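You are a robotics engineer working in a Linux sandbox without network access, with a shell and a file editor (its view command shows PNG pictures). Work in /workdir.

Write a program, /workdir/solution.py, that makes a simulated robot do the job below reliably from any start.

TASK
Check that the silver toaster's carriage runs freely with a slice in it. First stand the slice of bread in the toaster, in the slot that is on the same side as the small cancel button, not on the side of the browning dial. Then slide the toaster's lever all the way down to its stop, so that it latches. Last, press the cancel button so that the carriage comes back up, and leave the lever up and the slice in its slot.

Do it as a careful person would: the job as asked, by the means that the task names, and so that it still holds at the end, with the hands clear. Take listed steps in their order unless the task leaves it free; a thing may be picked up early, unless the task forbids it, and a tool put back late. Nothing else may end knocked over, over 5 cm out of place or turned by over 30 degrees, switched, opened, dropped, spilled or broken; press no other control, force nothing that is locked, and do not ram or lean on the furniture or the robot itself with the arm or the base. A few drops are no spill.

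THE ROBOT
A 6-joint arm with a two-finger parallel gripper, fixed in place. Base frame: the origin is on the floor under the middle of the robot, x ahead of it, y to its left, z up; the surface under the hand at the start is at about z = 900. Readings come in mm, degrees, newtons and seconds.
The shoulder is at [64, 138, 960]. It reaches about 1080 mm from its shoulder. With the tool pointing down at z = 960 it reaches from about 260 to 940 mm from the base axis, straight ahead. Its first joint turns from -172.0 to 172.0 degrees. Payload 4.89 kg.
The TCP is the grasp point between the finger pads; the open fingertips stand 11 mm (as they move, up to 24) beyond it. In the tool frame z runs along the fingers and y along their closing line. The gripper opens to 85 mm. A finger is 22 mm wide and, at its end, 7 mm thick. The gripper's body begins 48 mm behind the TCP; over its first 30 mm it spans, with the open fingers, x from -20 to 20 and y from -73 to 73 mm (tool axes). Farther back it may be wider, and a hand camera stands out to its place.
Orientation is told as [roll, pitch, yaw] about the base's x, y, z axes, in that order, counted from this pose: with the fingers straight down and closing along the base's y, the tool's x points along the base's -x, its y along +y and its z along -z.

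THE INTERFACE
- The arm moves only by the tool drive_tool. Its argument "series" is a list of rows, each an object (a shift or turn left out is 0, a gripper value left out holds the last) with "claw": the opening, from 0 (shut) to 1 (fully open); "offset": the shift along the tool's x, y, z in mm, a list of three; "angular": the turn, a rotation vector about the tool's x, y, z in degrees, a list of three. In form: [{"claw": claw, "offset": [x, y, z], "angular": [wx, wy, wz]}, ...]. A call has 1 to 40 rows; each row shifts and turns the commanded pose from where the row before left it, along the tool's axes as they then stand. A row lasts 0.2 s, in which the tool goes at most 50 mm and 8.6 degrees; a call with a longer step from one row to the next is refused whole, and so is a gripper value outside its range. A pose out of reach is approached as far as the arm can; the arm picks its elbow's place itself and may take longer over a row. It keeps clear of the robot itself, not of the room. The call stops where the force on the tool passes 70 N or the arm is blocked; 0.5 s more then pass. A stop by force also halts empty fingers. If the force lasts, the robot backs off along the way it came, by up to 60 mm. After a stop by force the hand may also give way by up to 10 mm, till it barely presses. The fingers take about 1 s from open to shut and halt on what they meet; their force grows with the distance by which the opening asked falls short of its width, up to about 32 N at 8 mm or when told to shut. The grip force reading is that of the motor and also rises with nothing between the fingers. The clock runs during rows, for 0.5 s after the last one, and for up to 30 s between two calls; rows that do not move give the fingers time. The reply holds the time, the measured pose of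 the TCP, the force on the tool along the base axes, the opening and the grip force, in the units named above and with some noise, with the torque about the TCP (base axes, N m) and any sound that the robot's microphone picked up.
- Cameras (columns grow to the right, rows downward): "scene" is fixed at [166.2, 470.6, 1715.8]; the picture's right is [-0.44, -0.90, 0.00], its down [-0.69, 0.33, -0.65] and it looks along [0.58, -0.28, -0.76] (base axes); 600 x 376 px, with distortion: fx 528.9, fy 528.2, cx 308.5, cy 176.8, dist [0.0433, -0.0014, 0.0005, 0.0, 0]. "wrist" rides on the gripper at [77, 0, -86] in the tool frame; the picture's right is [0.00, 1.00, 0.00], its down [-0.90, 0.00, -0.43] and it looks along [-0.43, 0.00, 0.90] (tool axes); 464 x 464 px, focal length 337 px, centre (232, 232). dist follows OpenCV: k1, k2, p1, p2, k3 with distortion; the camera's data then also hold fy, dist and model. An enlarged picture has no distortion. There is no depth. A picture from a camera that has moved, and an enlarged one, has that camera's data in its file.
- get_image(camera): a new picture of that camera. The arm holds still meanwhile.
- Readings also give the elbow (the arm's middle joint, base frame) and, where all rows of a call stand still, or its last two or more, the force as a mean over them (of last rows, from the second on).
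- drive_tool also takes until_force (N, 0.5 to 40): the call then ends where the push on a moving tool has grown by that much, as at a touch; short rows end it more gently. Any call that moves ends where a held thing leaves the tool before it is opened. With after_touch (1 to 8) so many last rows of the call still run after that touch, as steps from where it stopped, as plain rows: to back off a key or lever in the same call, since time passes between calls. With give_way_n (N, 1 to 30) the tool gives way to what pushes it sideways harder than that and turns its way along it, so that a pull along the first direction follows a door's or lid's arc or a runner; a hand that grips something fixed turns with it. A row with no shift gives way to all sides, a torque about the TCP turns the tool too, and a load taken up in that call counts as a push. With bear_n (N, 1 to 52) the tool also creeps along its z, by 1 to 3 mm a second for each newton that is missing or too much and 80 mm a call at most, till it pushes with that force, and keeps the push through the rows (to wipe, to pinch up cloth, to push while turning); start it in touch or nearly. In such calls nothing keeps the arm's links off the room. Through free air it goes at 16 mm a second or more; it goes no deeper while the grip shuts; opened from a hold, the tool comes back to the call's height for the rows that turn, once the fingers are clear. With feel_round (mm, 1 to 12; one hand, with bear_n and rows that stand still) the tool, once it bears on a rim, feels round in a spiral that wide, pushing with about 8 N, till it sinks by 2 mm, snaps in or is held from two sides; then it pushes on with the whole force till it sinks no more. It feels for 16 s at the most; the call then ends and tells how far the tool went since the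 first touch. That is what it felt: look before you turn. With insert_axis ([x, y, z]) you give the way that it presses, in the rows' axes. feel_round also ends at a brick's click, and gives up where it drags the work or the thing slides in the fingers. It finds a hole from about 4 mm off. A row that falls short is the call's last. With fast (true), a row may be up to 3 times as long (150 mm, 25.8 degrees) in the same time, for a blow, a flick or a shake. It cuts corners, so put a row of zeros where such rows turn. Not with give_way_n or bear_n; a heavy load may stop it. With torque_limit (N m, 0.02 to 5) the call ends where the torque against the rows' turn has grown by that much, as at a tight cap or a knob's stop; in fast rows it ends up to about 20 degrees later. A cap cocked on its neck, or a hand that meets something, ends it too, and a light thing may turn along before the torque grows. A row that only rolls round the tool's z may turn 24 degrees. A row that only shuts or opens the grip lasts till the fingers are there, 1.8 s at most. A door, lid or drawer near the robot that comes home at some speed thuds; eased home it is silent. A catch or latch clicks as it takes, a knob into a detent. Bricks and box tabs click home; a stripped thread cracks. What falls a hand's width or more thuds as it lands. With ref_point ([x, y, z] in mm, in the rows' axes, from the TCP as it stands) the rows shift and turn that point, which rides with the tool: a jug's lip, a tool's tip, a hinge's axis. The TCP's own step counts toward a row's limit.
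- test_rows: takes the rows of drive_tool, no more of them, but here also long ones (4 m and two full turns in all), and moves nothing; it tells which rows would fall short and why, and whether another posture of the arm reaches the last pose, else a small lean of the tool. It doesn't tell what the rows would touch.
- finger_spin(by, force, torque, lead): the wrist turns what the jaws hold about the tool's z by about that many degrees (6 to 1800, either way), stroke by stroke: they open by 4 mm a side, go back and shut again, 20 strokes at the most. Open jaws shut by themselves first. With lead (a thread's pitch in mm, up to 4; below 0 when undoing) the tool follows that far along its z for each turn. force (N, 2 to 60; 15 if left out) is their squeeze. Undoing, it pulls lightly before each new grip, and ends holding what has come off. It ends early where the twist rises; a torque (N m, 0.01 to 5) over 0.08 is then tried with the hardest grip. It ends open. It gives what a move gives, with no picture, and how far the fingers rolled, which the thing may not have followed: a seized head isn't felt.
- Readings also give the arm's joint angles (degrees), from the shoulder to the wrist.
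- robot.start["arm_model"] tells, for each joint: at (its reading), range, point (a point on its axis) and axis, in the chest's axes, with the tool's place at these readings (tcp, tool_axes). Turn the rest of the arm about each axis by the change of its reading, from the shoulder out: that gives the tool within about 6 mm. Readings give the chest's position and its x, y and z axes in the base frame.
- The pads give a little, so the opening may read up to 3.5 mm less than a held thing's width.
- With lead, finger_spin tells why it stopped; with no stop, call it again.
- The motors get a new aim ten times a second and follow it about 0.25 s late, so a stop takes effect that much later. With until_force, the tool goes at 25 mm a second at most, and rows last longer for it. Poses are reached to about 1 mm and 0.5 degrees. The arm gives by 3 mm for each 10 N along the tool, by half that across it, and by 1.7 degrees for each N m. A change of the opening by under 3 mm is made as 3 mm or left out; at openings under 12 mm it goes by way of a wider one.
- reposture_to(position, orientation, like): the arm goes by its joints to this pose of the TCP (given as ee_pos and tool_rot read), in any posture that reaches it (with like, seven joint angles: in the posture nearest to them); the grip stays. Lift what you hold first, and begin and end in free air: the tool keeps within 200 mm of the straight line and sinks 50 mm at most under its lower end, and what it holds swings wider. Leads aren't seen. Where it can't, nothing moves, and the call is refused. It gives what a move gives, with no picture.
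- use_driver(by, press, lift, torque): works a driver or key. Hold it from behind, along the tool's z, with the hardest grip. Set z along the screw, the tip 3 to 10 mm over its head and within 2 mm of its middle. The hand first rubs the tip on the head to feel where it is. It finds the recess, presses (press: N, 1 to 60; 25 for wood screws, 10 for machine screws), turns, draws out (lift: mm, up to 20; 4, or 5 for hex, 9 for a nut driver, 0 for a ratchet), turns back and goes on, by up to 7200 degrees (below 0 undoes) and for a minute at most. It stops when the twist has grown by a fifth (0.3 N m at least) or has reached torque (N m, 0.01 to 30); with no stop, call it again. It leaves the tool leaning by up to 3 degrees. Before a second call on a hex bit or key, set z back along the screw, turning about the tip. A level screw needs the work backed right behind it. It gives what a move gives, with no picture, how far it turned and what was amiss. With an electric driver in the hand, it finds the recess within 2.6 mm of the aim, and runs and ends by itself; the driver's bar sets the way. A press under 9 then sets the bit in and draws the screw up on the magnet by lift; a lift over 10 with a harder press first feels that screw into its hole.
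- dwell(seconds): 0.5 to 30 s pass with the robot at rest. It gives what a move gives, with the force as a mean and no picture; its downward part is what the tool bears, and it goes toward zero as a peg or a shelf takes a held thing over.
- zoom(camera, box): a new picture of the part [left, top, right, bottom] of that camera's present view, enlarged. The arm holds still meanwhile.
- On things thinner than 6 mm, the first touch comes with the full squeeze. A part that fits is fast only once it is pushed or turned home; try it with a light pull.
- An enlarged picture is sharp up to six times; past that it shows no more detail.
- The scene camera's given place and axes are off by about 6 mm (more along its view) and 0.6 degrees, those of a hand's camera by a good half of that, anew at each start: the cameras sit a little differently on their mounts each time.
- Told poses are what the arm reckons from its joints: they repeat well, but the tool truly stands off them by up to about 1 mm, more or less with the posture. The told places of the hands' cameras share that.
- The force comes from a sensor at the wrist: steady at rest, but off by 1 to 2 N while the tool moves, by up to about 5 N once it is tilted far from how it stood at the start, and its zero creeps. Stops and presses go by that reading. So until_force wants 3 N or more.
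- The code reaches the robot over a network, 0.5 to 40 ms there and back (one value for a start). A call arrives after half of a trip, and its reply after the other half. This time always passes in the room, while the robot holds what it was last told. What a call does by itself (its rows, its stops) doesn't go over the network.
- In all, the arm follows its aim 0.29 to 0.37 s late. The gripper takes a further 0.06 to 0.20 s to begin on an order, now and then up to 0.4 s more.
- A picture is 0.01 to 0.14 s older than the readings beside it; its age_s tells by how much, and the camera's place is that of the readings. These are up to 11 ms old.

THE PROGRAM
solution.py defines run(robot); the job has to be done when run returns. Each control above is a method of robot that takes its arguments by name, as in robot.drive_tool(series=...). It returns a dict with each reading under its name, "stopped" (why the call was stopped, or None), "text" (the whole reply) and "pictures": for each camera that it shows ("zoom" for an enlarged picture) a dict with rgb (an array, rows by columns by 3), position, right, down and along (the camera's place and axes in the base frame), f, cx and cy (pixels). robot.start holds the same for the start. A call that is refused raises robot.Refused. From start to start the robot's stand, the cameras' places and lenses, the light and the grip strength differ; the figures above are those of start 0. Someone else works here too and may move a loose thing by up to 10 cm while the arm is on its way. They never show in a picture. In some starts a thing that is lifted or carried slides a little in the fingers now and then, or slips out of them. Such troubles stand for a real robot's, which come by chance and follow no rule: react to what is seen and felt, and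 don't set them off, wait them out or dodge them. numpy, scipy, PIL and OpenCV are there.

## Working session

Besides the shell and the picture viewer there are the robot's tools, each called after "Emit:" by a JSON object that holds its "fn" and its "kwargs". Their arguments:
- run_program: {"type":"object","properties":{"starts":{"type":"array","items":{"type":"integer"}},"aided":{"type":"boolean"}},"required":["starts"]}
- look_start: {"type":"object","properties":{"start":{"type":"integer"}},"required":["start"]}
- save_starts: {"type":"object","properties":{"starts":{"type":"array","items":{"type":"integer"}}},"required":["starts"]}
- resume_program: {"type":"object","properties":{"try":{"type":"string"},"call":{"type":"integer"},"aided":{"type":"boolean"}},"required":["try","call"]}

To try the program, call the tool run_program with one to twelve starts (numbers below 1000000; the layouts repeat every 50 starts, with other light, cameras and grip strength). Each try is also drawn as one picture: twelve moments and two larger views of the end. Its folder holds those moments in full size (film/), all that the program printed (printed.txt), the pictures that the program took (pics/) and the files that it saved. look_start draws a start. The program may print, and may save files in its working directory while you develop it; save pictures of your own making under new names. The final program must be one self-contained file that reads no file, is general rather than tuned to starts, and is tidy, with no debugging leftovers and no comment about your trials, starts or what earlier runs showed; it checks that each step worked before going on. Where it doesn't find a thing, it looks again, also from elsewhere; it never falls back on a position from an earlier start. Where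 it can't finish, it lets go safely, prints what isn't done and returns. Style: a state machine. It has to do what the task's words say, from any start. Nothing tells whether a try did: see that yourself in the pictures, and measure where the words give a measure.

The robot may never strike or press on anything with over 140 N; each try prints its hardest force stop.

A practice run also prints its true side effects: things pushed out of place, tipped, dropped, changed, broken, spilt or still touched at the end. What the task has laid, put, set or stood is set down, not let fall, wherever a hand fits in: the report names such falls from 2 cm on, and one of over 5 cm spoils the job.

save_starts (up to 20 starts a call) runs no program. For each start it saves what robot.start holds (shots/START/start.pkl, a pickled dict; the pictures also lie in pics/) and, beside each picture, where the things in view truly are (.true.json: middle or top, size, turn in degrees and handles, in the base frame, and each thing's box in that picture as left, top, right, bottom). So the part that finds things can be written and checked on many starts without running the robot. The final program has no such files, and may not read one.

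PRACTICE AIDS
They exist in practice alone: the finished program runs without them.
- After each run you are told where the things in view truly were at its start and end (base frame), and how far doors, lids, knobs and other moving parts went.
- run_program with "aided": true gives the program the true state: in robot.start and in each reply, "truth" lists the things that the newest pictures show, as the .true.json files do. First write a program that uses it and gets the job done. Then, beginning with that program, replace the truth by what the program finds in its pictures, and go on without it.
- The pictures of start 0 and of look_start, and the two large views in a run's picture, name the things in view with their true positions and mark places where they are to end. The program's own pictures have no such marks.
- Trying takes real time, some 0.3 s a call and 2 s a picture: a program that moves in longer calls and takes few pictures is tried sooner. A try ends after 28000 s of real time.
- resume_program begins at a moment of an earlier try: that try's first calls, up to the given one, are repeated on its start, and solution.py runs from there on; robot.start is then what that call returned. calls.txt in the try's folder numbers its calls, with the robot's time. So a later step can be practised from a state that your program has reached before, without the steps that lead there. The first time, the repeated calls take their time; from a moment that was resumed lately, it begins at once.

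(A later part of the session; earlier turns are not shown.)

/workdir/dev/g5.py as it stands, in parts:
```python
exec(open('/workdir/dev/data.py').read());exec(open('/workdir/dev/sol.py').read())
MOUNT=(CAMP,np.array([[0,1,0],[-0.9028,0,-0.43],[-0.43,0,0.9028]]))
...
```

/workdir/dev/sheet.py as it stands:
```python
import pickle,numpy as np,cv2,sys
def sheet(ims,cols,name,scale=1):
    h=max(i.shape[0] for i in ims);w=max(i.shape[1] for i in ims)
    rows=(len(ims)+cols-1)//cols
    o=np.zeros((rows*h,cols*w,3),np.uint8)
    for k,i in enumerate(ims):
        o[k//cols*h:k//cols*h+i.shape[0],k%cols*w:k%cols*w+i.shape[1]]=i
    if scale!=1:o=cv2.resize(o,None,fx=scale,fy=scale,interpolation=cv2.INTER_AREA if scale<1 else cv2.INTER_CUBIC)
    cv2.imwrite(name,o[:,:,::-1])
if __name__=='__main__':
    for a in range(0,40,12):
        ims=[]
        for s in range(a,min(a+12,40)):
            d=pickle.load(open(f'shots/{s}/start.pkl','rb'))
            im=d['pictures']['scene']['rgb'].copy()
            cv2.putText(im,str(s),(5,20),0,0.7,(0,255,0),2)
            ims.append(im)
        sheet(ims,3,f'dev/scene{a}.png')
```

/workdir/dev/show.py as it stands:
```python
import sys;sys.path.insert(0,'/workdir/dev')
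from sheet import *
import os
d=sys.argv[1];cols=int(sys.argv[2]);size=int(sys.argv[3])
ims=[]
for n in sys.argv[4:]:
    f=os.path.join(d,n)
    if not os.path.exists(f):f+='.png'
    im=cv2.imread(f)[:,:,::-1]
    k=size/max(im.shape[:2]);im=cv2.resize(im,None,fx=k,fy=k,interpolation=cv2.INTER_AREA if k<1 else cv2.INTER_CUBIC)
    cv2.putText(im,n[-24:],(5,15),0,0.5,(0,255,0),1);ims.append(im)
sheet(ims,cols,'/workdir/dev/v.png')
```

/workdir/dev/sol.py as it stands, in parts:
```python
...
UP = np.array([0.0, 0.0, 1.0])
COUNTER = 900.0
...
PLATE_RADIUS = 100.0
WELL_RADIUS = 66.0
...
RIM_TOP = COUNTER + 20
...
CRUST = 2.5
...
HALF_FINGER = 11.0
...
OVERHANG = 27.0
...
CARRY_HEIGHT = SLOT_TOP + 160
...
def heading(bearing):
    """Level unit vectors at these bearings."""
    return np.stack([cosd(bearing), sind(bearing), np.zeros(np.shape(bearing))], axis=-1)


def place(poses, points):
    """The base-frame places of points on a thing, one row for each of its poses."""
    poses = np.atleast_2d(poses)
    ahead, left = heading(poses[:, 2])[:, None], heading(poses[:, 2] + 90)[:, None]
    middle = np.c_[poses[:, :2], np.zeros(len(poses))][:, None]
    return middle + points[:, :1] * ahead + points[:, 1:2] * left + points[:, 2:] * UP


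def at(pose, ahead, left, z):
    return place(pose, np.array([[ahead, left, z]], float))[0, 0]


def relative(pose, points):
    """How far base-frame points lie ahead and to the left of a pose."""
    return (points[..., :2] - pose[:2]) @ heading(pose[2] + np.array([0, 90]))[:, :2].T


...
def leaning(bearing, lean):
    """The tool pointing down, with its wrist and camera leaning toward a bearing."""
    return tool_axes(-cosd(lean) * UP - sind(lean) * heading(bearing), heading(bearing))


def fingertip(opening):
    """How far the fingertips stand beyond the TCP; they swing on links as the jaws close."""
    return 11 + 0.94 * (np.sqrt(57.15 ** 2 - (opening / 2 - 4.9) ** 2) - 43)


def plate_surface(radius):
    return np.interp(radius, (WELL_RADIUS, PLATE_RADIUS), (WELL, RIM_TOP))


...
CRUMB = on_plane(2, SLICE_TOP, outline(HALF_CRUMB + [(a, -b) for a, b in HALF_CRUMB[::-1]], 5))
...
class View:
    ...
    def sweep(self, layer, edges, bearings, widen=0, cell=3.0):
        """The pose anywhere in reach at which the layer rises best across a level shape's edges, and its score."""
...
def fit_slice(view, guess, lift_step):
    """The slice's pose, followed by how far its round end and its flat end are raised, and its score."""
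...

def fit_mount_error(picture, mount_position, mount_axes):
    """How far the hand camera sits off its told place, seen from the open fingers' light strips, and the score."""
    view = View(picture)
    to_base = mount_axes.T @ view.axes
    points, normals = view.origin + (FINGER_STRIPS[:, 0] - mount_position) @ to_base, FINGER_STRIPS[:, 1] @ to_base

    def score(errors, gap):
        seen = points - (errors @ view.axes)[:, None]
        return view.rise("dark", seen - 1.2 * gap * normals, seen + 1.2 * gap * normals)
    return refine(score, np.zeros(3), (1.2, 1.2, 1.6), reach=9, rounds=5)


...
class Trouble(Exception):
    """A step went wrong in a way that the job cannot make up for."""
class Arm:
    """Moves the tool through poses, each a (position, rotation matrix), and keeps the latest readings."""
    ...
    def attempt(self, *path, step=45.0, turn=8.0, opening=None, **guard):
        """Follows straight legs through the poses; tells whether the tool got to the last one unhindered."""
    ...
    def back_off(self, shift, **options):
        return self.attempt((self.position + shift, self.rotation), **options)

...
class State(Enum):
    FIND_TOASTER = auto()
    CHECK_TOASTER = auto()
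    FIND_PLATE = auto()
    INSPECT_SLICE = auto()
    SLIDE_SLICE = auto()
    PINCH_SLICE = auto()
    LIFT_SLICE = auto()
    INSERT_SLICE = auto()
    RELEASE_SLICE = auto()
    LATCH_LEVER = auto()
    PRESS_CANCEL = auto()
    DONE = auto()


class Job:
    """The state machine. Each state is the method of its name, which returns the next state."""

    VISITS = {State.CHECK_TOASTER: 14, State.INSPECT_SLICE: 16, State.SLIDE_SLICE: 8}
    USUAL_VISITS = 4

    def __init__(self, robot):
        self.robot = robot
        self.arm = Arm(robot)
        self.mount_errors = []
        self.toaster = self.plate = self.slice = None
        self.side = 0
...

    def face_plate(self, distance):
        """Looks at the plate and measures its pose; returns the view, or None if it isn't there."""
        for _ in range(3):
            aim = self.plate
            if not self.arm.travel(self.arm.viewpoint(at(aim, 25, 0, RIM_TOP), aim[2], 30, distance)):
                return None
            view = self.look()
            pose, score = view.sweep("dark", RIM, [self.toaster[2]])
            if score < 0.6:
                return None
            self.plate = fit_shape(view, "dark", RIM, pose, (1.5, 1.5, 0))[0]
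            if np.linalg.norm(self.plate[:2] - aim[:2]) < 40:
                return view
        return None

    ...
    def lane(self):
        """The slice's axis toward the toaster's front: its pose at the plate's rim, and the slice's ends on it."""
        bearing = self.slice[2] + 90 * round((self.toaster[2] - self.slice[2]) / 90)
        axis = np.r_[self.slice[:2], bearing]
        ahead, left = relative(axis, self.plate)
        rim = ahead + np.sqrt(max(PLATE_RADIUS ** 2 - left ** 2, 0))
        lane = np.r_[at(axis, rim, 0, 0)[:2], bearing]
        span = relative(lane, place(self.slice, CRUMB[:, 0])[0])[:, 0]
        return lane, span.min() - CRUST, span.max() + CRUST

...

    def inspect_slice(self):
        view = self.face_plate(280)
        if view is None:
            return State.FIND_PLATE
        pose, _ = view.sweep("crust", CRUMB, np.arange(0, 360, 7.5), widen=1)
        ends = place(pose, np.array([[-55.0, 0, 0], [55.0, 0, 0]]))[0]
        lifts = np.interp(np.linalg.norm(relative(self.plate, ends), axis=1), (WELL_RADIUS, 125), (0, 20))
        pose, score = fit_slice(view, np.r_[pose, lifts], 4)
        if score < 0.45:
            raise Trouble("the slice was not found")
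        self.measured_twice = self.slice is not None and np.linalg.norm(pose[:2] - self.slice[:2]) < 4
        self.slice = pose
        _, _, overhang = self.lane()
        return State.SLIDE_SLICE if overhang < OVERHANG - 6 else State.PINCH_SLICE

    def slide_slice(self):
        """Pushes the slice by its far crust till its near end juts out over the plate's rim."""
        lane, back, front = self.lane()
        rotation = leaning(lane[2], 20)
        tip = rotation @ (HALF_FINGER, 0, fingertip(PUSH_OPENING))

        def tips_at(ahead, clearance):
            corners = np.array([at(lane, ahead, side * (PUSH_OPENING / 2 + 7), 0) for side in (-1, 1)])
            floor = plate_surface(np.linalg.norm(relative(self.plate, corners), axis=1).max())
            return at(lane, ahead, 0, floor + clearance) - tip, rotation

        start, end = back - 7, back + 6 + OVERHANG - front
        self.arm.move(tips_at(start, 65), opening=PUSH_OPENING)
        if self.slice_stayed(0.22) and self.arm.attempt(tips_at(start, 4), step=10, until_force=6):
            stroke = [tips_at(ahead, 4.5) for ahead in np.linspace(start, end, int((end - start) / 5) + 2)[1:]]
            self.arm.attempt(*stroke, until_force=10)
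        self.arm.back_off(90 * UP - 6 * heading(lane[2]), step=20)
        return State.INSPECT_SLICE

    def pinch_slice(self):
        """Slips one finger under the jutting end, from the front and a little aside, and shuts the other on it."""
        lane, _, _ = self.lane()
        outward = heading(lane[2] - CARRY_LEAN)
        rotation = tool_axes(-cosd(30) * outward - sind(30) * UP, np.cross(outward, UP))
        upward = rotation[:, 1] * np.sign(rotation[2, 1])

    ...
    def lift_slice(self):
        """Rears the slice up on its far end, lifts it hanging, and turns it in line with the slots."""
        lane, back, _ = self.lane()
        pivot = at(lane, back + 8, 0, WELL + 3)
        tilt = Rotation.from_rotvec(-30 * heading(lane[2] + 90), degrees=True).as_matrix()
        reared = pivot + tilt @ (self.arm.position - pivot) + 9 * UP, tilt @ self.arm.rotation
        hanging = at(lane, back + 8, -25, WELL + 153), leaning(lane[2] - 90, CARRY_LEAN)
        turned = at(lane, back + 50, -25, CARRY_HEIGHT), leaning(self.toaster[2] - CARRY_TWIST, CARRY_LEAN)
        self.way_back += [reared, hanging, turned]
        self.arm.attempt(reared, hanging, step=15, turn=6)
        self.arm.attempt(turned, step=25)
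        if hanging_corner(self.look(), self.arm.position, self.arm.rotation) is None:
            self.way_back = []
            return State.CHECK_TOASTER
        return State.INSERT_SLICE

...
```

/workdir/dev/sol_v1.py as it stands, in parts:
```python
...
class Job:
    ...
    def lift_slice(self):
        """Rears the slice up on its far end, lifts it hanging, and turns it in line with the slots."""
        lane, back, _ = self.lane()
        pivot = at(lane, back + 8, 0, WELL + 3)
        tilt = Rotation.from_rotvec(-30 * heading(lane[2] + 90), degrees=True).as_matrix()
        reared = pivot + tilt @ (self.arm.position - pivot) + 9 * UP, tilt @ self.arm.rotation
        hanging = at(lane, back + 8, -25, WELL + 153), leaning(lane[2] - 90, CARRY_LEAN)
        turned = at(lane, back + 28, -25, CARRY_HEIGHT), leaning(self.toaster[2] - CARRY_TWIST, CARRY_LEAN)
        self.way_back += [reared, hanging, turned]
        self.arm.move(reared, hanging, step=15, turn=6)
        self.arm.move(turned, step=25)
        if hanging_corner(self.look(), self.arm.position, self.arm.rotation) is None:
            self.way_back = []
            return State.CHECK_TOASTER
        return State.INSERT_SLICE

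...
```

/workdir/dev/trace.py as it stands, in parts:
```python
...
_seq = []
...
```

Emit:
{"fn": "resume_program", "kwargs": {"try": "runs/032_start224", "call": 42, "aided": true}}

```text
start 224: the program ran to its end; ended at 81 s after 30 calls; force stops 0; side effects: toaster lever was not taken as far as it goes; picture: runs/033_start224/film.png
truly, at the start (base frame, mm): slice of bread middle [855.0, 148.0, 913.0]; toaster lever middle [743.0, 404.0, 1026.0], slid to -0.0 (shut 0.0, open 76.0); toaster cancel button middle [647.0, 350.0, 938.0], slid to -0.0 (shut 0.0, open 2.0)
truly, at the end (base frame, mm): slice of bread middle [667.0, 59.0, 907.0]; toaster lever middle [743.0, 404.0, 1026.0], slid to -0.0 (shut 0.0, open 76.0); toaster cancel button middle [647.0, 350.0, 938.0], slid to -0.0 (shut 0.0, open 2.0); toaster browning dial middle [687.0, 305.0, 938.0], turned to 100.0 degrees (shut 0.0, open 250.0); side plate middle [856.0, 149.0, 910.0], turned -45.0 degrees; yellow mug middle [966.0, -27.0, 948.0], turned 155.0 degrees; toaster middle [765.0, 426.0, 995.0], turned -45.0 degrees; lid middle [1004.0, 354.0, 999.0], turned -45.0 degrees
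truly, parts that move: toaster lever slides from 0 (shut) to 76 (open) mm: -0 at the start, -0 to -0 on the way, -0 at the end; toaster cancel button slides from 0 (shut) to 2 (open) mm: -0 at the start, -0 to -0 on the way, -0 at the end; kettle lid turns from 0 (shut) to 82 (open) degrees: -0 at the start, -0 to -0 on the way, -0 at the end; toaster browning dial turns from 0 (shut) to 250 (open) degrees: 100 at the start, 100 to 100 on the way, 100 at the end; kettle switch turns from 0 (shut) to 14 (open) degrees: 0 at the start, 0 to 0 on the way, 0 at the end
[657.  77. 330.] 0.9150982 [658.2  78.  325.8  -7.   -7. ] 0.75676715
[(np.float64(55.75), -45, (56, -49.5)), (np.float64(145.75), 45, (56, 49.5))]
a0 64.9 [671.6  33.  914.9] 85.1 0.0  [659.0, 79.0, 907.0]
a1 67.7 [671.4  33.  921.4] 60.4 1.1  [658.0, 79.0, 907.0]
a2 71.0 [671.4  32.9 925.3] 39.5 1.1  [658.0, 78.0, 907.0]
a3 73.8 [671.6  32.9 926.3] 23.2 1.9  [659.0, 77.0, 907.0]
b0 75.3 [668.6  44.4 963.4] 23.2 1.0  [657.0, 84.0, 925.0]
b1 78.0 [ 666.3   62.  1023.4] 25.6 0.1  [667.0, 59.0, 907.0]
b2 80.5 [ 661.4   85.  1104. ] 25.6 0.0  [667.0, 59.0, 907.0]
```

```bash
cd /workdir; python3 dev/show.py runs/033_start224 4 360 w0 a1 a2 a3 b0 b1 b2 w
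```

```text
(no output)
```

View /workdir/dev/v.png

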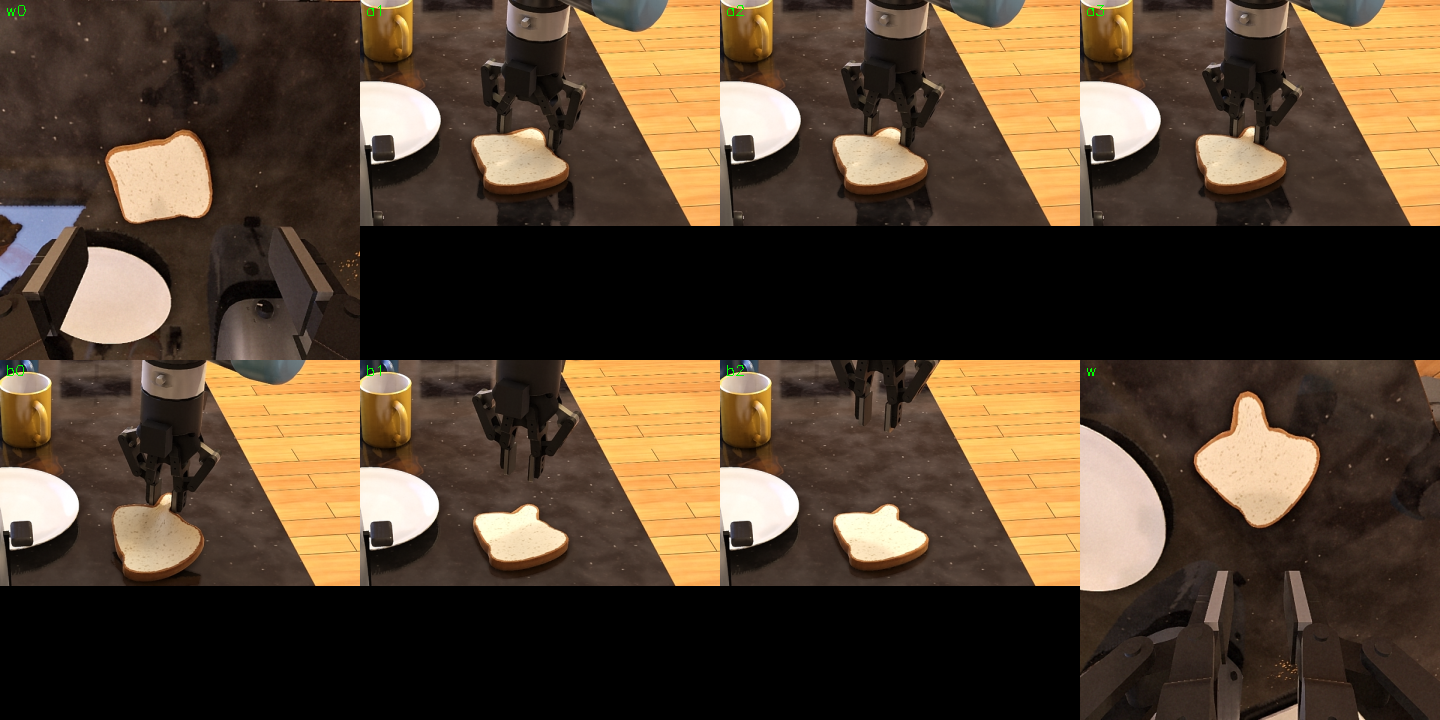

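```bash
cd /workdir; cat > dev/slip.py <<'E'

# ======== dev only: emulated slip during the carry
import os as _os
_S = int(_os.getcwd().split("start")[-1]); _rng = np.random.default_rng(_S)
_slip = {"row": int(_rng.integers(5, 36)), "on": False}
_oldattempt = Arm.attempt
def _attempt(self, *path, step=45.0, turn=8.0, opening=None, **guard):
    if _seq and _seq[-1] == "lifS" and _slip["row"] >= 0 or _slip["on"] and _slip["row"] >= 0:
        _slip["on"] = True
        rows = self.rows(path, step, turn)
        if _slip["row"] < len(rows):
            k = _slip["row"]; rows[k]["claw"] = 16 / 85; _slip["row"] = -1
            self.readings = self.robot.drive_tool(series=rows[:k + 4][:40], **guard)
            print("SLIP near", self.position, end=" ")
            self.readings = self.robot.drive_tool(series=[{"claw": 9.5 / 85}])
            return False
        _slip["row"] -= len(rows)
    return _oldattempt(self, *path, step=step, turn=turn, opening=opening, **guard)
Arm.attempt = _attempt
E
python3 - <<'E'
s=open('/workdir/dev/sol.py').read()
def rep(a,b):
    global s
    assert s.count(a)==1,(s.count(a),a)
    s=s.replace(a,b)
rep("    SLIDE_SLICE = auto()\n","    CENTRE_SLICE = auto()\n    SLIDE_SLICE = auto()\n")
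rep("State.INSPECT_SLICE: 16, State.SLIDE_SLICE: 8}","State.INSPECT_SLICE: 24, State.CENTRE_SLICE: 6, State.SLIDE_SLICE: 8}")
rep("def face_plate(self, distance):","def face_plate(self, distance, turn=0):")
rep("at(aim, 25, 0, RIM_TOP), aim[2], 30, distance)","at(aim, 25, 0, RIM_TOP), aim[2] + turn, 30, distance)")
rep("bearing = self.slice[2] + 90 * round((self.toaster[2] - self.slice[2]) / 90)","bearing = self.slice[2] + 90 * round((self.toaster[2] + 15 - self.slice[2]) / 90)")
a=s.index("    def inspect_slice");b=s.index("    def slide_slice")
s=s[:a]+'''    def inspect_slice(self):
        """Measures the slice, from other places too if need be, and decides how to get at it."""
        for distance, turn in ((280, 0), (400, 30), (400, -30), (520, 0)):
            view = self.face_plate(distance, turn)
            if view is None:
                return State.FIND_PLATE
            pose, score = spot_slice(view, self.plate)
            if score > 0.45:
                break
        else:
            raise Trouble("the slice was not found on the plate or around it")
        self.measured_twice = self.slice is not None and np.linalg.norm(pose[:2] - self.slice[:2]) < 4
        self.slice = pose
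        lane, _, overhang = self.lane()
        if abs(relative(lane, self.plate)[1]) > 15 or overhang > OVERHANG + 14:
            return State.CENTRE_SLICE
        return State.SLIDE_SLICE if overhang < OVERHANG - 6 else State.PINCH_SLICE

    def centre_slice(self):
        """Pushes a slice that lies aside, or across the rim, toward the plate's middle with the shut fingertips."""
        shift = self.slice[:2] - self.plate[:2]
        spoke = np.r_[self.plate[:2], np.degrees(np.arctan2(shift[1], shift[0]))]
        along, across = relative(spoke, place(self.slice, CRUMB[:, 0])[0]).T
        if along.min() > PLATE_RADIUS - 5:
            raise Trouble("the slice lies on the bare counter, where no finger gets under it")
        outer = along[abs(across) < 15].max() + CRUST + HALF_FINGER
        tipped_out = np.linalg.norm(shift) > PLATE_RADIUS - 5
        end = PLATE_RADIUS + 20 if tipped_out else outer - np.linalg.norm(shift)
        rotation = leaning(self.toaster[2], 15)

        def tips_at(radius, clearance):
            floor = COUNTER if tipped_out else plate_surface(radius + HALF_FINGER)
            return at(spoke, radius, 0, floor + clearance) - rotation[:, 2] * fingertip(0), rotation

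        self.arm.attempt(tips_at(outer + 14, 130), opening=0, until_force=10)
        if self.arm.attempt(tips_at(outer + 14, 6), step=10, until_force=6):
            self.arm.attempt(*[tips_at(radius, 6) for radius in np.arange(outer + 9, end, -5)], until_force=6)
        self.arm.back_off(120 * UP + 6 * heading(spoke[2]), step=20)
        return State.INSPECT_SLICE

'''+s[b:]
rep('''def fit_mount_error(''','''def spot_slice(view, plate):
    """The slice's pose as fit_slice gives it, wherever it lies on or about the plate, and its score."""
    pose, _ = view.sweep("crust", CRUMB, np.arange(0, 360, 7.5), widen=1)
    ends = place(pose, np.array([[-55.0, 0, 0], [55.0, 0, 0]]))[0]
    radii = np.linalg.norm(relative(plate, ends), axis=1)
    tipped_in, tipped_out = np.interp(radii, (WELL_RADIUS, 125), (0, 20)), np.interp(radii, (60, 170), (22, -7))
    fits = [fit_slice(view, np.r_[pose, lifts], 4) for lifts in (tipped_in, tipped_out)]
    return max(fits, key=lambda entry: entry[1])


def fit_mount_error(''')
rep("turned = at(lane, back + 50, -25, CARRY_HEIGHT)","turned = at(lane, back + 28, -25, CARRY_HEIGHT)")
open('/workdir/dev/sol.py','w').write(s)
E
cat dev/sol.py dev/trace.py dev/slip.py > solution.py; python3 -c "
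import numpy as np
print([(s,int(np.random.default_rng(s).integers(5,36))) for s in range(300,316)])"
```

```text
[(300, 6), (301, 12), (302, 29), (303, 17), (304, 28), (305, 14), (306, 30), (307, 35), (308, 24), (309, 23), (310, 9), (311, 15), (312, 5), (313, 14), (314, 19), (315, 24)]
```

Emit:
{"fn": "run_program", "kwargs": {"starts": [300,301,303,308,302,310]}}

```text
start 300: the program ran to its end; ended at 137 s after 92 calls; force stops 0; side effects: none; picture: runs/034_start300/film.png
truly, at the start (base frame, mm): slice of bread middle [820.0, 183.0, 913.0]; left toaster slot top [710.0, 481.0, 1020.0], turned 45.0 degrees; toaster lever middle [708.0, 439.0, 1026.0], slid to -0.0 (shut 0.0, open 76.0)
truly, at the end (base frame, mm): slice of bread middle [700.0, 478.0, 1074.0]; toaster lever middle [708.0, 439.0, 1026.0], slid to -0.0 (shut 0.0, open 76.0); toaster cancel button middle [612.0, 386.0, 938.0], slid to -0.0 (shut 0.0, open 2.0); toaster browning dial middle [652.0, 341.0, 938.0], turned to 100.0 degrees (shut 0.0, open 250.0); toaster middle [730.0, 461.0, 995.0], turned -45.0 degrees; kitchen scale tare button middle [434.0, 455.0, 919.0], slid to -0.0 (shut 0.0, open 2.0); kitchen scale middle [456.0, 555.0, 909.0], turned -45.0 degrees; side plate middle [820.0, 184.0, 910.0], turned -45.0 degrees
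truly, parts that move: toaster lever slides from 0 (shut) to 76 (open) mm: -0 at the start, -0 to 75.7 on the way, -0 at the end; toaster browning dial turns from 0 (shut) to 250 (open) degrees: 100 at the start, 100 to 100 on the way, 100 at the end; kitchen scale tare button slides from 0 (shut) to 2 (open) mm: -0 at the start, -0 to -0 on the way, -0 at the end; toaster cancel button slides from 0 (shut) to 2 (open) mm: -0 at the start, -0 to 1.8 on the way, -0 at the end; kettle lid turns from 0 (shut) to 82 (open) degrees: -0 at the start, -0 to -0 on the way, -0 at the end; kettle switch turns from 0 (shut) to 14 (open) degrees: 0 at the start, 0 to 0 on the way, 0 at the end
SLIP near [ 765.5  165.  1033. ] Done: the slice stands in the cancel-side slot; the lever latched and came back up on cancel.
finT cheT finP insS sliS insS pinS lifS cheT finP insS sliS insS pinS lifS insS relS cheT latL cheT preC cheT

start 301: the program ran to its end; ended at 146 s after 95 calls; force stops 0; side effects: none; picture: runs/034_start301/film.png
truly, at the start (base frame, mm): slice of bread middle [891.0, 112.0, 913.0]; toaster lever middle [778.0, 368.0, 1026.0], slid to -0.0 (shut 0.0, open 76.0); toaster cancel button middle [683.0, 315.0, 938.0], slid to -0.0 (shut 0.0, open 2.0); kitchen scale tare button middle [505.0, 385.0, 919.0], slid to -0.0 (shut 0.0, open 2.0); kitchen scale middle [527.0, 484.0, 909.0], turned -45.0 degrees
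truly, at the end (base frame, mm): slice of bread middle [773.0, 408.0, 1073.0]; toaster lever middle [779.0, 368.0, 1026.0], slid to -0.0 (shut 0.0, open 76.0); toaster cancel button middle [683.0, 315.0, 938.0], slid to -0.0 (shut 0.0, open 2.0); toaster browning dial middle [722.0, 270.0, 938.0], turned to 100.0 degrees (shut 0.0, open 250.0); toaster middle [800.0, 390.0, 995.0], turned -45.0 degrees; kitchen scale tare button middle [505.0, 385.0, 919.0], slid to -0.0 (shut 0.0, open 2.0); side plate middle [891.0, 113.0, 910.0], turned -45.0 degrees; kitchen scale middle [527.0, 484.0, 909.0], turned -45.0 degrees
truly, parts that move: toaster lever slides from 0 (shut) to 76 (open) mm: -0 at the start, -0 to 75.8 on the way, -0 at the end; toaster cancel button slides from 0 (shut) to 2 (open) mm: -0 at the start, -0 to 1.7 on the way, -0 at the end; kitchen scale tare button slides from 0 (shut) to 2 (open) mm: -0 at the start, -0 to -0 on the way, -0 at the end; toaster browning dial turns from 0 (shut) to 250 (open) degrees: 100 at the start, 100 to 100 on the way, 100 at the end; kettle lid turns from 0 (shut) to 82 (open) degrees: -0 at the start, -0 to -0 on the way, -0 at the end; kettle switch turns from 0 (shut) to 14 (open) degrees: 0 at the start, 0 to 0 on the way, 0 at the end
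SLIP near [ 859.7  116.4 1059.6] Done: the slice stands in the cancel-side slot; the lever latched and came back up on cancel.
finT cheT finP insS sliS insS pinS lifS insS cheT finP insS sliS insS pinS lifS insS relS cheT latL cheT preC cheT

start 303: the program ran to its end; ended at 174 s after 86 calls; force stops 0; side effects: toaster lever was not taken as far as it goes; picture: runs/034_start303/film.png
truly, at the start (base frame, mm): slice of bread middle [890.0, 183.0, 913.0]; left toaster slot top [781.0, 481.0, 1020.0], turned 45.0 degrees; toaster lever middle [778.0, 439.0, 1026.0], slid to -0.0 (shut 0.0, open 76.0); toaster cancel button middle [682.0, 386.0, 938.0], slid to -0.0 (shut 0.0, open 2.0)
truly, at the end (base frame, mm): slice of bread middle [872.0, 241.0, 919.0]; left toaster slot top [781.0, 481.0, 1020.0], turned 45.0 degrees; toaster lever middle [778.0, 439.0, 1026.0], slid to -0.0 (shut 0.0, open 76.0); toaster cancel button middle [682.0, 386.0, 938.0], slid to -0.0 (shut 0.0, open 2.0); side plate middle [891.0, 184.0, 910.0], turned -45.0 degrees; kettle lid middle [1157.0, 188.0, 1115.0], turned to -0.0 degrees (shut 0.0, open 82.0); yellow mug middle [1001.0, 8.0, 948.0], turned 155.0 degrees; toaster browning dial middle [722.0, 341.0, 938.0], turned to 100.0 degrees (shut 0.0, open 250.0); lid middle [1039.0, 389.0, 999.0], turned -45.0 degrees; kettle switch middle [1125.0, 82.0, 938.0], turned to 0.0 degrees (shut 0.0, open 14.0); toaster middle [800.0, 461.0, 995.0], turned -45.0 degrees; kettle middle [1176.0, 167.0, 1014.0], turned -45.0 degrees; orange marmalade jar middle [1039.0, 389.0, 951.0], turned -45.0 degrees
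truly, parts that move: toaster lever slides from 0 (shut) to 76 (open) mm: -0 at the start, -0 to -0 on the way, -0 at the end; toaster cancel button slides from 0 (shut) to 2 (open) mm: -0 at the start, -0 to -0 on the way, -0 at the end; toaster browning dial turns from 0 (shut) to 250 (open) degrees: 100 at the start, 100 to 100 on the way, 100 at the end; kitchen scale tare button slides from 0 (shut) to 2 (open) mm: -0 at the start, -0 to -0 on the way, -0 at the end; kettle lid turns from 0 (shut) to 82 (open) degrees: -0 at the start, -0 to -0 on the way, -0 at the end; kettle switch turns from 0 (shut) to 14 (open) degrees: 0 at the start, 0 to 0 on the way, 0 at the end
SLIP near [ 850.8  177.9 1198.3] Stopped: too many attempts at CENTRE_SLICE. Not done: standing the slice in its slot; latching the lever; releasing the lever with the cancel button.
finT cheT finP insS sliS insS pinS lifS cheT finP insS cenS insS cenS insS cenS insS cenS insS cenS insS cenS insS

start 308: the program ran to its end; ended at 204 s after 98 calls; force stops 0; side effects: bread was dropped, not set down; toaster lever was not taken as far as it goes; picture: runs/034_start308/film.png
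truly, at the start (base frame, mm): slice of bread middle [890.0, 183.0, 913.0]; toaster lever middle [778.0, 439.0, 1026.0], slid to -0.0 (shut 0.0, open 76.0); toaster cancel button middle [682.0, 386.0, 938.0], slid to -0.0 (shut 0.0, open 2.0)
truly, at the end (base frame, mm): slice of bread middle [854.0, 243.0, 921.0]; toaster lever middle [778.0, 439.0, 1026.0], slid to -0.0 (shut 0.0, open 76.0); toaster cancel button middle [682.0, 386.0, 938.0], slid to -0.0 (shut 0.0, open 2.0); side plate middle [891.0, 184.0, 910.0], turned -45.0 degrees; kettle lid middle [1157.0, 188.0, 1115.0], turned to -0.0 degrees (shut 0.0, open 82.0); yellow mug middle [1001.0, 8.0, 948.0], turned 155.0 degrees; toaster browning dial middle [722.0, 341.0, 938.0], turned to 100.0 degrees (shut 0.0, open 250.0); lid middle [1039.0, 389.0, 999.0], turned -45.0 degrees; kettle switch middle [1125.0, 82.0, 938.0], turned to 0.0 degrees (shut 0.0, open 14.0); toaster middle [800.0, 461.0, 995.0], turned -45.0 degrees; kettle middle [1176.0, 167.0, 1014.0], turned -45.0 degrees; orange marmalade jar middle [1039.0, 389.0, 951.0], turned -45.0 degrees
truly, parts that move: toaster lever slides from 0 (shut) to 76 (open) mm: -0 at the start, -0 to -0 on the way, -0 at the end; toaster cancel button slides from 0 (shut) to 2 (open) mm: -0 at the start, -0 to -0 on the way, -0 at the end; toaster browning dial turns from 0 (shut) to 250 (open) degrees: 100 at the start, 100 to 100 on the way, 100 at the end; kitchen scale tare button slides from 0 (shut) to 2 (open) mm: -0 at the start, -0 to -0 on the way, -0 at the end; kettle lid turns from 0 (shut) to 82 (open) degrees: -0 at the start, -0 to -0 on the way, -0 at the end; kettle switch turns from 0 (shut) to 14 (open) degrees: 0 at the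 start, 0 to 0 on the way, 0 at the end
SLIP near [ 811.4  275.7 1250.8] Stopped: too many attempts at CENTRE_SLICE. Not done: standing the slice in its slot; latching the lever; releasing the lever with the cancel button.
finT cheT finP insS sliS insS pinS lifS insS relS cheT finP insS cenS insS cenS insS cenS insS cenS insS cenS insS cenS insS

start 302: the program ran to its end; ended at 73 s after 57 calls; force stops 0; side effects: toaster lever was not taken as far as it goes; picture: runs/034_start302/film.png
truly, at the start (base frame, mm): slice of bread middle [820.0, 112.0, 913.0]; toaster lever middle [708.0, 368.0, 1026.0], slid to -0.0 (shut 0.0, open 76.0); toaster cancel button middle [612.0, 315.0, 938.0], slid to -0.0 (shut 0.0, open 2.0)
truly, at the end (base frame, mm): slice of bread middle [668.0, 343.0, 1096.0]; toaster lever middle [708.0, 368.0, 1026.0], slid to -0.0 (shut 0.0, open 76.0); toaster cancel button middle [612.0, 315.0, 938.0], slid to -0.0 (shut 0.0, open 2.0); side plate middle [820.0, 113.0, 910.0], turned -45.0 degrees; yellow mug middle [931.0, -63.0, 948.0], turned 155.0 degrees
truly, parts that move: toaster lever slides from 0 (shut) to 76 (open) mm: -0 at the start, -0 to -0 on the way, -0 at the end; toaster cancel button slides from 0 (shut) to 2 (open) mm: -0 at the start, -0 to -0 on the way, -0 at the end; toaster browning dial turns from 0 (shut) to 250 (open) degrees: 100 at the start, 100 to 100 on the way, 100 at the end; kitchen scale tare button slides from 0 (shut) to 2 (open) mm: -0 at the start, -0 to -0 on the way, -0 at the end; kettle lid turns from 0 (shut) to 82 (open) degrees: -0 at the start, -0 to -0 on the way, -0 at the end; kettle switch turns from 0 (shut) to 14 (open) degrees: 0 at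 the start, 0 to 0 on the way, 0 at the end
SLIP near [ 687.9  390.1 1249.7] Stopped: the slice was not found on the plate or around it. Not done: standing the slice in its slot; latching the lever; releasing the lever with the cancel button.
finT cheT finP insS sliS insS pinS lifS insS cheT finP insS

start 310: the program ran to its end; ended at 142 s after 97 calls; force stops 0; side effects: none; picture: runs/034_start310/film.png
truly, at the start (base frame, mm): slice of bread middle [820.0, 183.0, 913.0]; left toaster slot top [710.0, 481.0, 1020.0], turned 45.0 degrees; toaster lever middle [708.0, 439.0, 1026.0], slid to -0.0 (shut 0.0, open 76.0); toaster cancel button middle [612.0, 386.0, 938.0], slid to -0.0 (shut 0.0, open 2.0)
truly, at the end (base frame, mm): slice of bread middle [703.0, 479.0, 1069.0]; toaster lever middle [708.0, 439.0, 1026.0], slid to -0.0 (shut 0.0, open 76.0); toaster cancel button middle [612.0, 386.0, 938.0], slid to -0.0 (shut 0.0, open 2.0); toaster browning dial middle [652.0, 341.0, 938.0], turned to 100.0 degrees (shut 0.0, open 250.0); toaster middle [730.0, 461.0, 995.0], turned -45.0 degrees; kitchen scale tare button middle [434.0, 455.0, 919.0], slid to -0.0 (shut 0.0, open 2.0); kitchen scale middle [456.0, 555.0, 909.0], turned -45.0 degrees; side plate middle [820.0, 184.0, 910.0], turned -45.0 degrees
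truly, parts that move: toaster lever slides from 0 (shut) to 76 (open) mm: -0 at the start, -0 to 75.7 on the way, -0 at the end; toaster cancel button slides from 0 (shut) to 2 (open) mm: -0 at the start, -0 to 1.5 on the way, -0 at the end; toaster browning dial turns from 0 (shut) to 250 (open) degrees: 100 at the start, 100 to 100 on the way, 100 at the end; kitchen scale tare button slides from 0 (shut) to 2 (open) mm: -0 at the start, -0 to -0 on the way, -0 at the end; kettle lid turns from 0 (shut) to 82 (open) degrees: -0 at the start, -0 to -0 on the way, -0 at the end; kettle switch turns from 0 (shut) to 14 (open) degrees: 0 at the start, 0 to 0 on the way, 0 at the end
SLIP near [ 791.5  190.2 1059.1] Done: the slice stands in the cancel-side slot; the lever latched and came back up on cancel.
finT cheT finP insS sliS insS pinS lifS cheT finP insS sliS insS pinS insS pinS lifS insS relS cheT latL cheT preC cheT
```

```bash
cd /workdir; sed -n '/^CENTRE/,/^INSPECT/p' runs/034_start303/log.txt | head -8 | cut -c1-210; grep -B3 hanging_corner runs/034_start30[18]/log.txt | cut -c18-140 | head -34; grep -B3 -m1 CENTRE runs/034_start303/log.txt;  python3 dev/show.py runs 4 380 034_start301/p10 034_start308/p11 034_start303/p14 034_start302/p12
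```

```text
CENTRE_SLICE
  #49 t 71.7 [ 848.9  329.9 1072.5] F [ 0.4 -0.5 -0.3] w 0.0 29.3 [11, 44, 0, 42, 99, 82, -32]  
  #50 t 73.5 [ 849.6  328.7 1050.5] F [ 1.5 -0.8  0.2] w 0.0 28.6 [11, 44, 0, 46, 103, 82, -32] stopped in row 4: the force on the tool changed by as much as was asked; the commanded pose now lies on the row's 
  #51 t 75.5 [ 847.9  334.9 1171.5] F [0.5 0.2 0. ] w 0.0 28.6 [12, 50, 0, 16, 80, 82, -32]  
INSPECT_SLICE
CENTRE_SLICE
  #55 t 88.2 [ 847.5  326.3 1073.3] F [ 0.4 -0.3 -0.2] w 0.0 29.4 [11, 44, 0, 43, 99, 82, -32]  
  #56 t 90.3 [ 849.1  325.4 1047. ] F [ 1.8 -2.5  0.3] w 0.0 29.3 [11, 44, 0, 47, 103, 81, -32] stopped in row 4: the force on the tool changed by as much as was asked; the commanded pose now lies on the row's 
/log.txt-  #33 t 48.4 [ 859.7  116.3 1059.7] F [-0.1 -0.2 -1.1] w 8.9 0.1 [4, 37, 0, 61, 115, 108, 46]  
/log.txt-  #34 t 51.4 [ 845.4  102.5 1250.5] F [ 0.3 -0.1 -0.8] w 8.9 0.0 [-8, 32, 0, 40, 90, 72, -44]  
/log.txt-  #35 p10 wrist
/log.txt:    hanging_corner (24.00, -7.88)

/log.txt-  #36 t 54.3 [ 767.4  396.  1248.4] F [ 0.2  0.3 -0.5] w 8.9 0.0 [17, 33, 0, 40, 96, 81, -20]  
/log.txt-  #37 t 55.9 [ 767.3  396.  1248.5] F [ 0.2 -0.2 -0.5] w 8.9 0.1 [17, 33, 0, 40, 96, 81, -20]  
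/log.txt-  #38 p11 wrist
/log.txt:    hanging_corner None

/log.txt-  #66 t 101.9 [ 854.4  121.4 1060.5] F [ 0.  -0.1 -1.5] w 9.6 1.6 [4, 36, 0, 62, 115, 108, 45]  
/log.txt-  #67 t 104.8 [ 840.4  106.5 1250.3] F [ 0.1  0.1 -0.9] w 9.6 1.3 [-8, 31, 0, 42, 91, 72, -44]  
/log.txt-  #68 p19 wrist
/log.txt:    hanging_corner (92.00, 5.11)

/log.txt-  #69 t 107.6 [ 760.5  389.7 1250.7] F [-0.2 -0.5 -1. ] w 9.6 0.8 [16, 31, 0, 43, 97, 80, -21]  
/log.txt-  #70 t 109.1 [ 760.6  389.5 1250.7] F [ 0.2 -0.4 -0.8] w 9.6 1.4 [16, 31, 0, 43, 97, 80, -21]  
/log.txt-  #71 p20 wrist
/log.txt:    hanging_corner (93.00, 4.24)
/log.txt-    fit_shape steel ([804.4 392.9 224.6], 0.61)
/log.txt-  #72 t 115.3 [ 763.6  393.  1124.8] F [ 0.3  0.1 -0.1] w 9.6 1.4 [17, 30, 0, 64, 117, 81, -21]  
/log.txt-  #73 p21 wrist
/log.txt:    hanging_corner (66.00, 5.49)

/log.txt-  #32 t 46.6 [ 856.6  184.6 1059.7] F [ 0.  -0.5 -1. ] w 9.6 1.4 [10, 39, 0, 56, 110, 110, 51]  
/log.txt-  #33 t 49.4 [ 842.1  170.9 1250.2] F [-1.  -0.2  0.3] w 9.6 0.7 [-2, 33, 0, 40, 91, 73, -40]  
/log.txt-  #34 p10 wrist
/log.txt:    hanging_corner (96.00, 5.44)

/log.txt-  #36 t 52.0 [ 811.5  275.6 1250.5] F [-0.8 -0.3  0.3] w 9.6 0.1 [6, 32, 0, 42, 94, 76, -32]  
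/log.txt-  #37 t 53.5 [ 811.5  275.6 1250.5] F [-1.1 -0.3  0.4] w 9.6 0.1 [6, 32, 0, 42, 94, 76, -32]  
/log.txt-  #38 p11 wrist
/log.txt:    hanging_corner (27.00, 16.44)

    fit_slice ([876.  248.8  87.5 -14.5   6.8], 0.60)
    fit_slice ([873.2 237.2  92.   11.5  17.7], 0.44)
    lane ([868.9  87.  267.5], -217.93, -103.43)
CENTRE_SLICE
```

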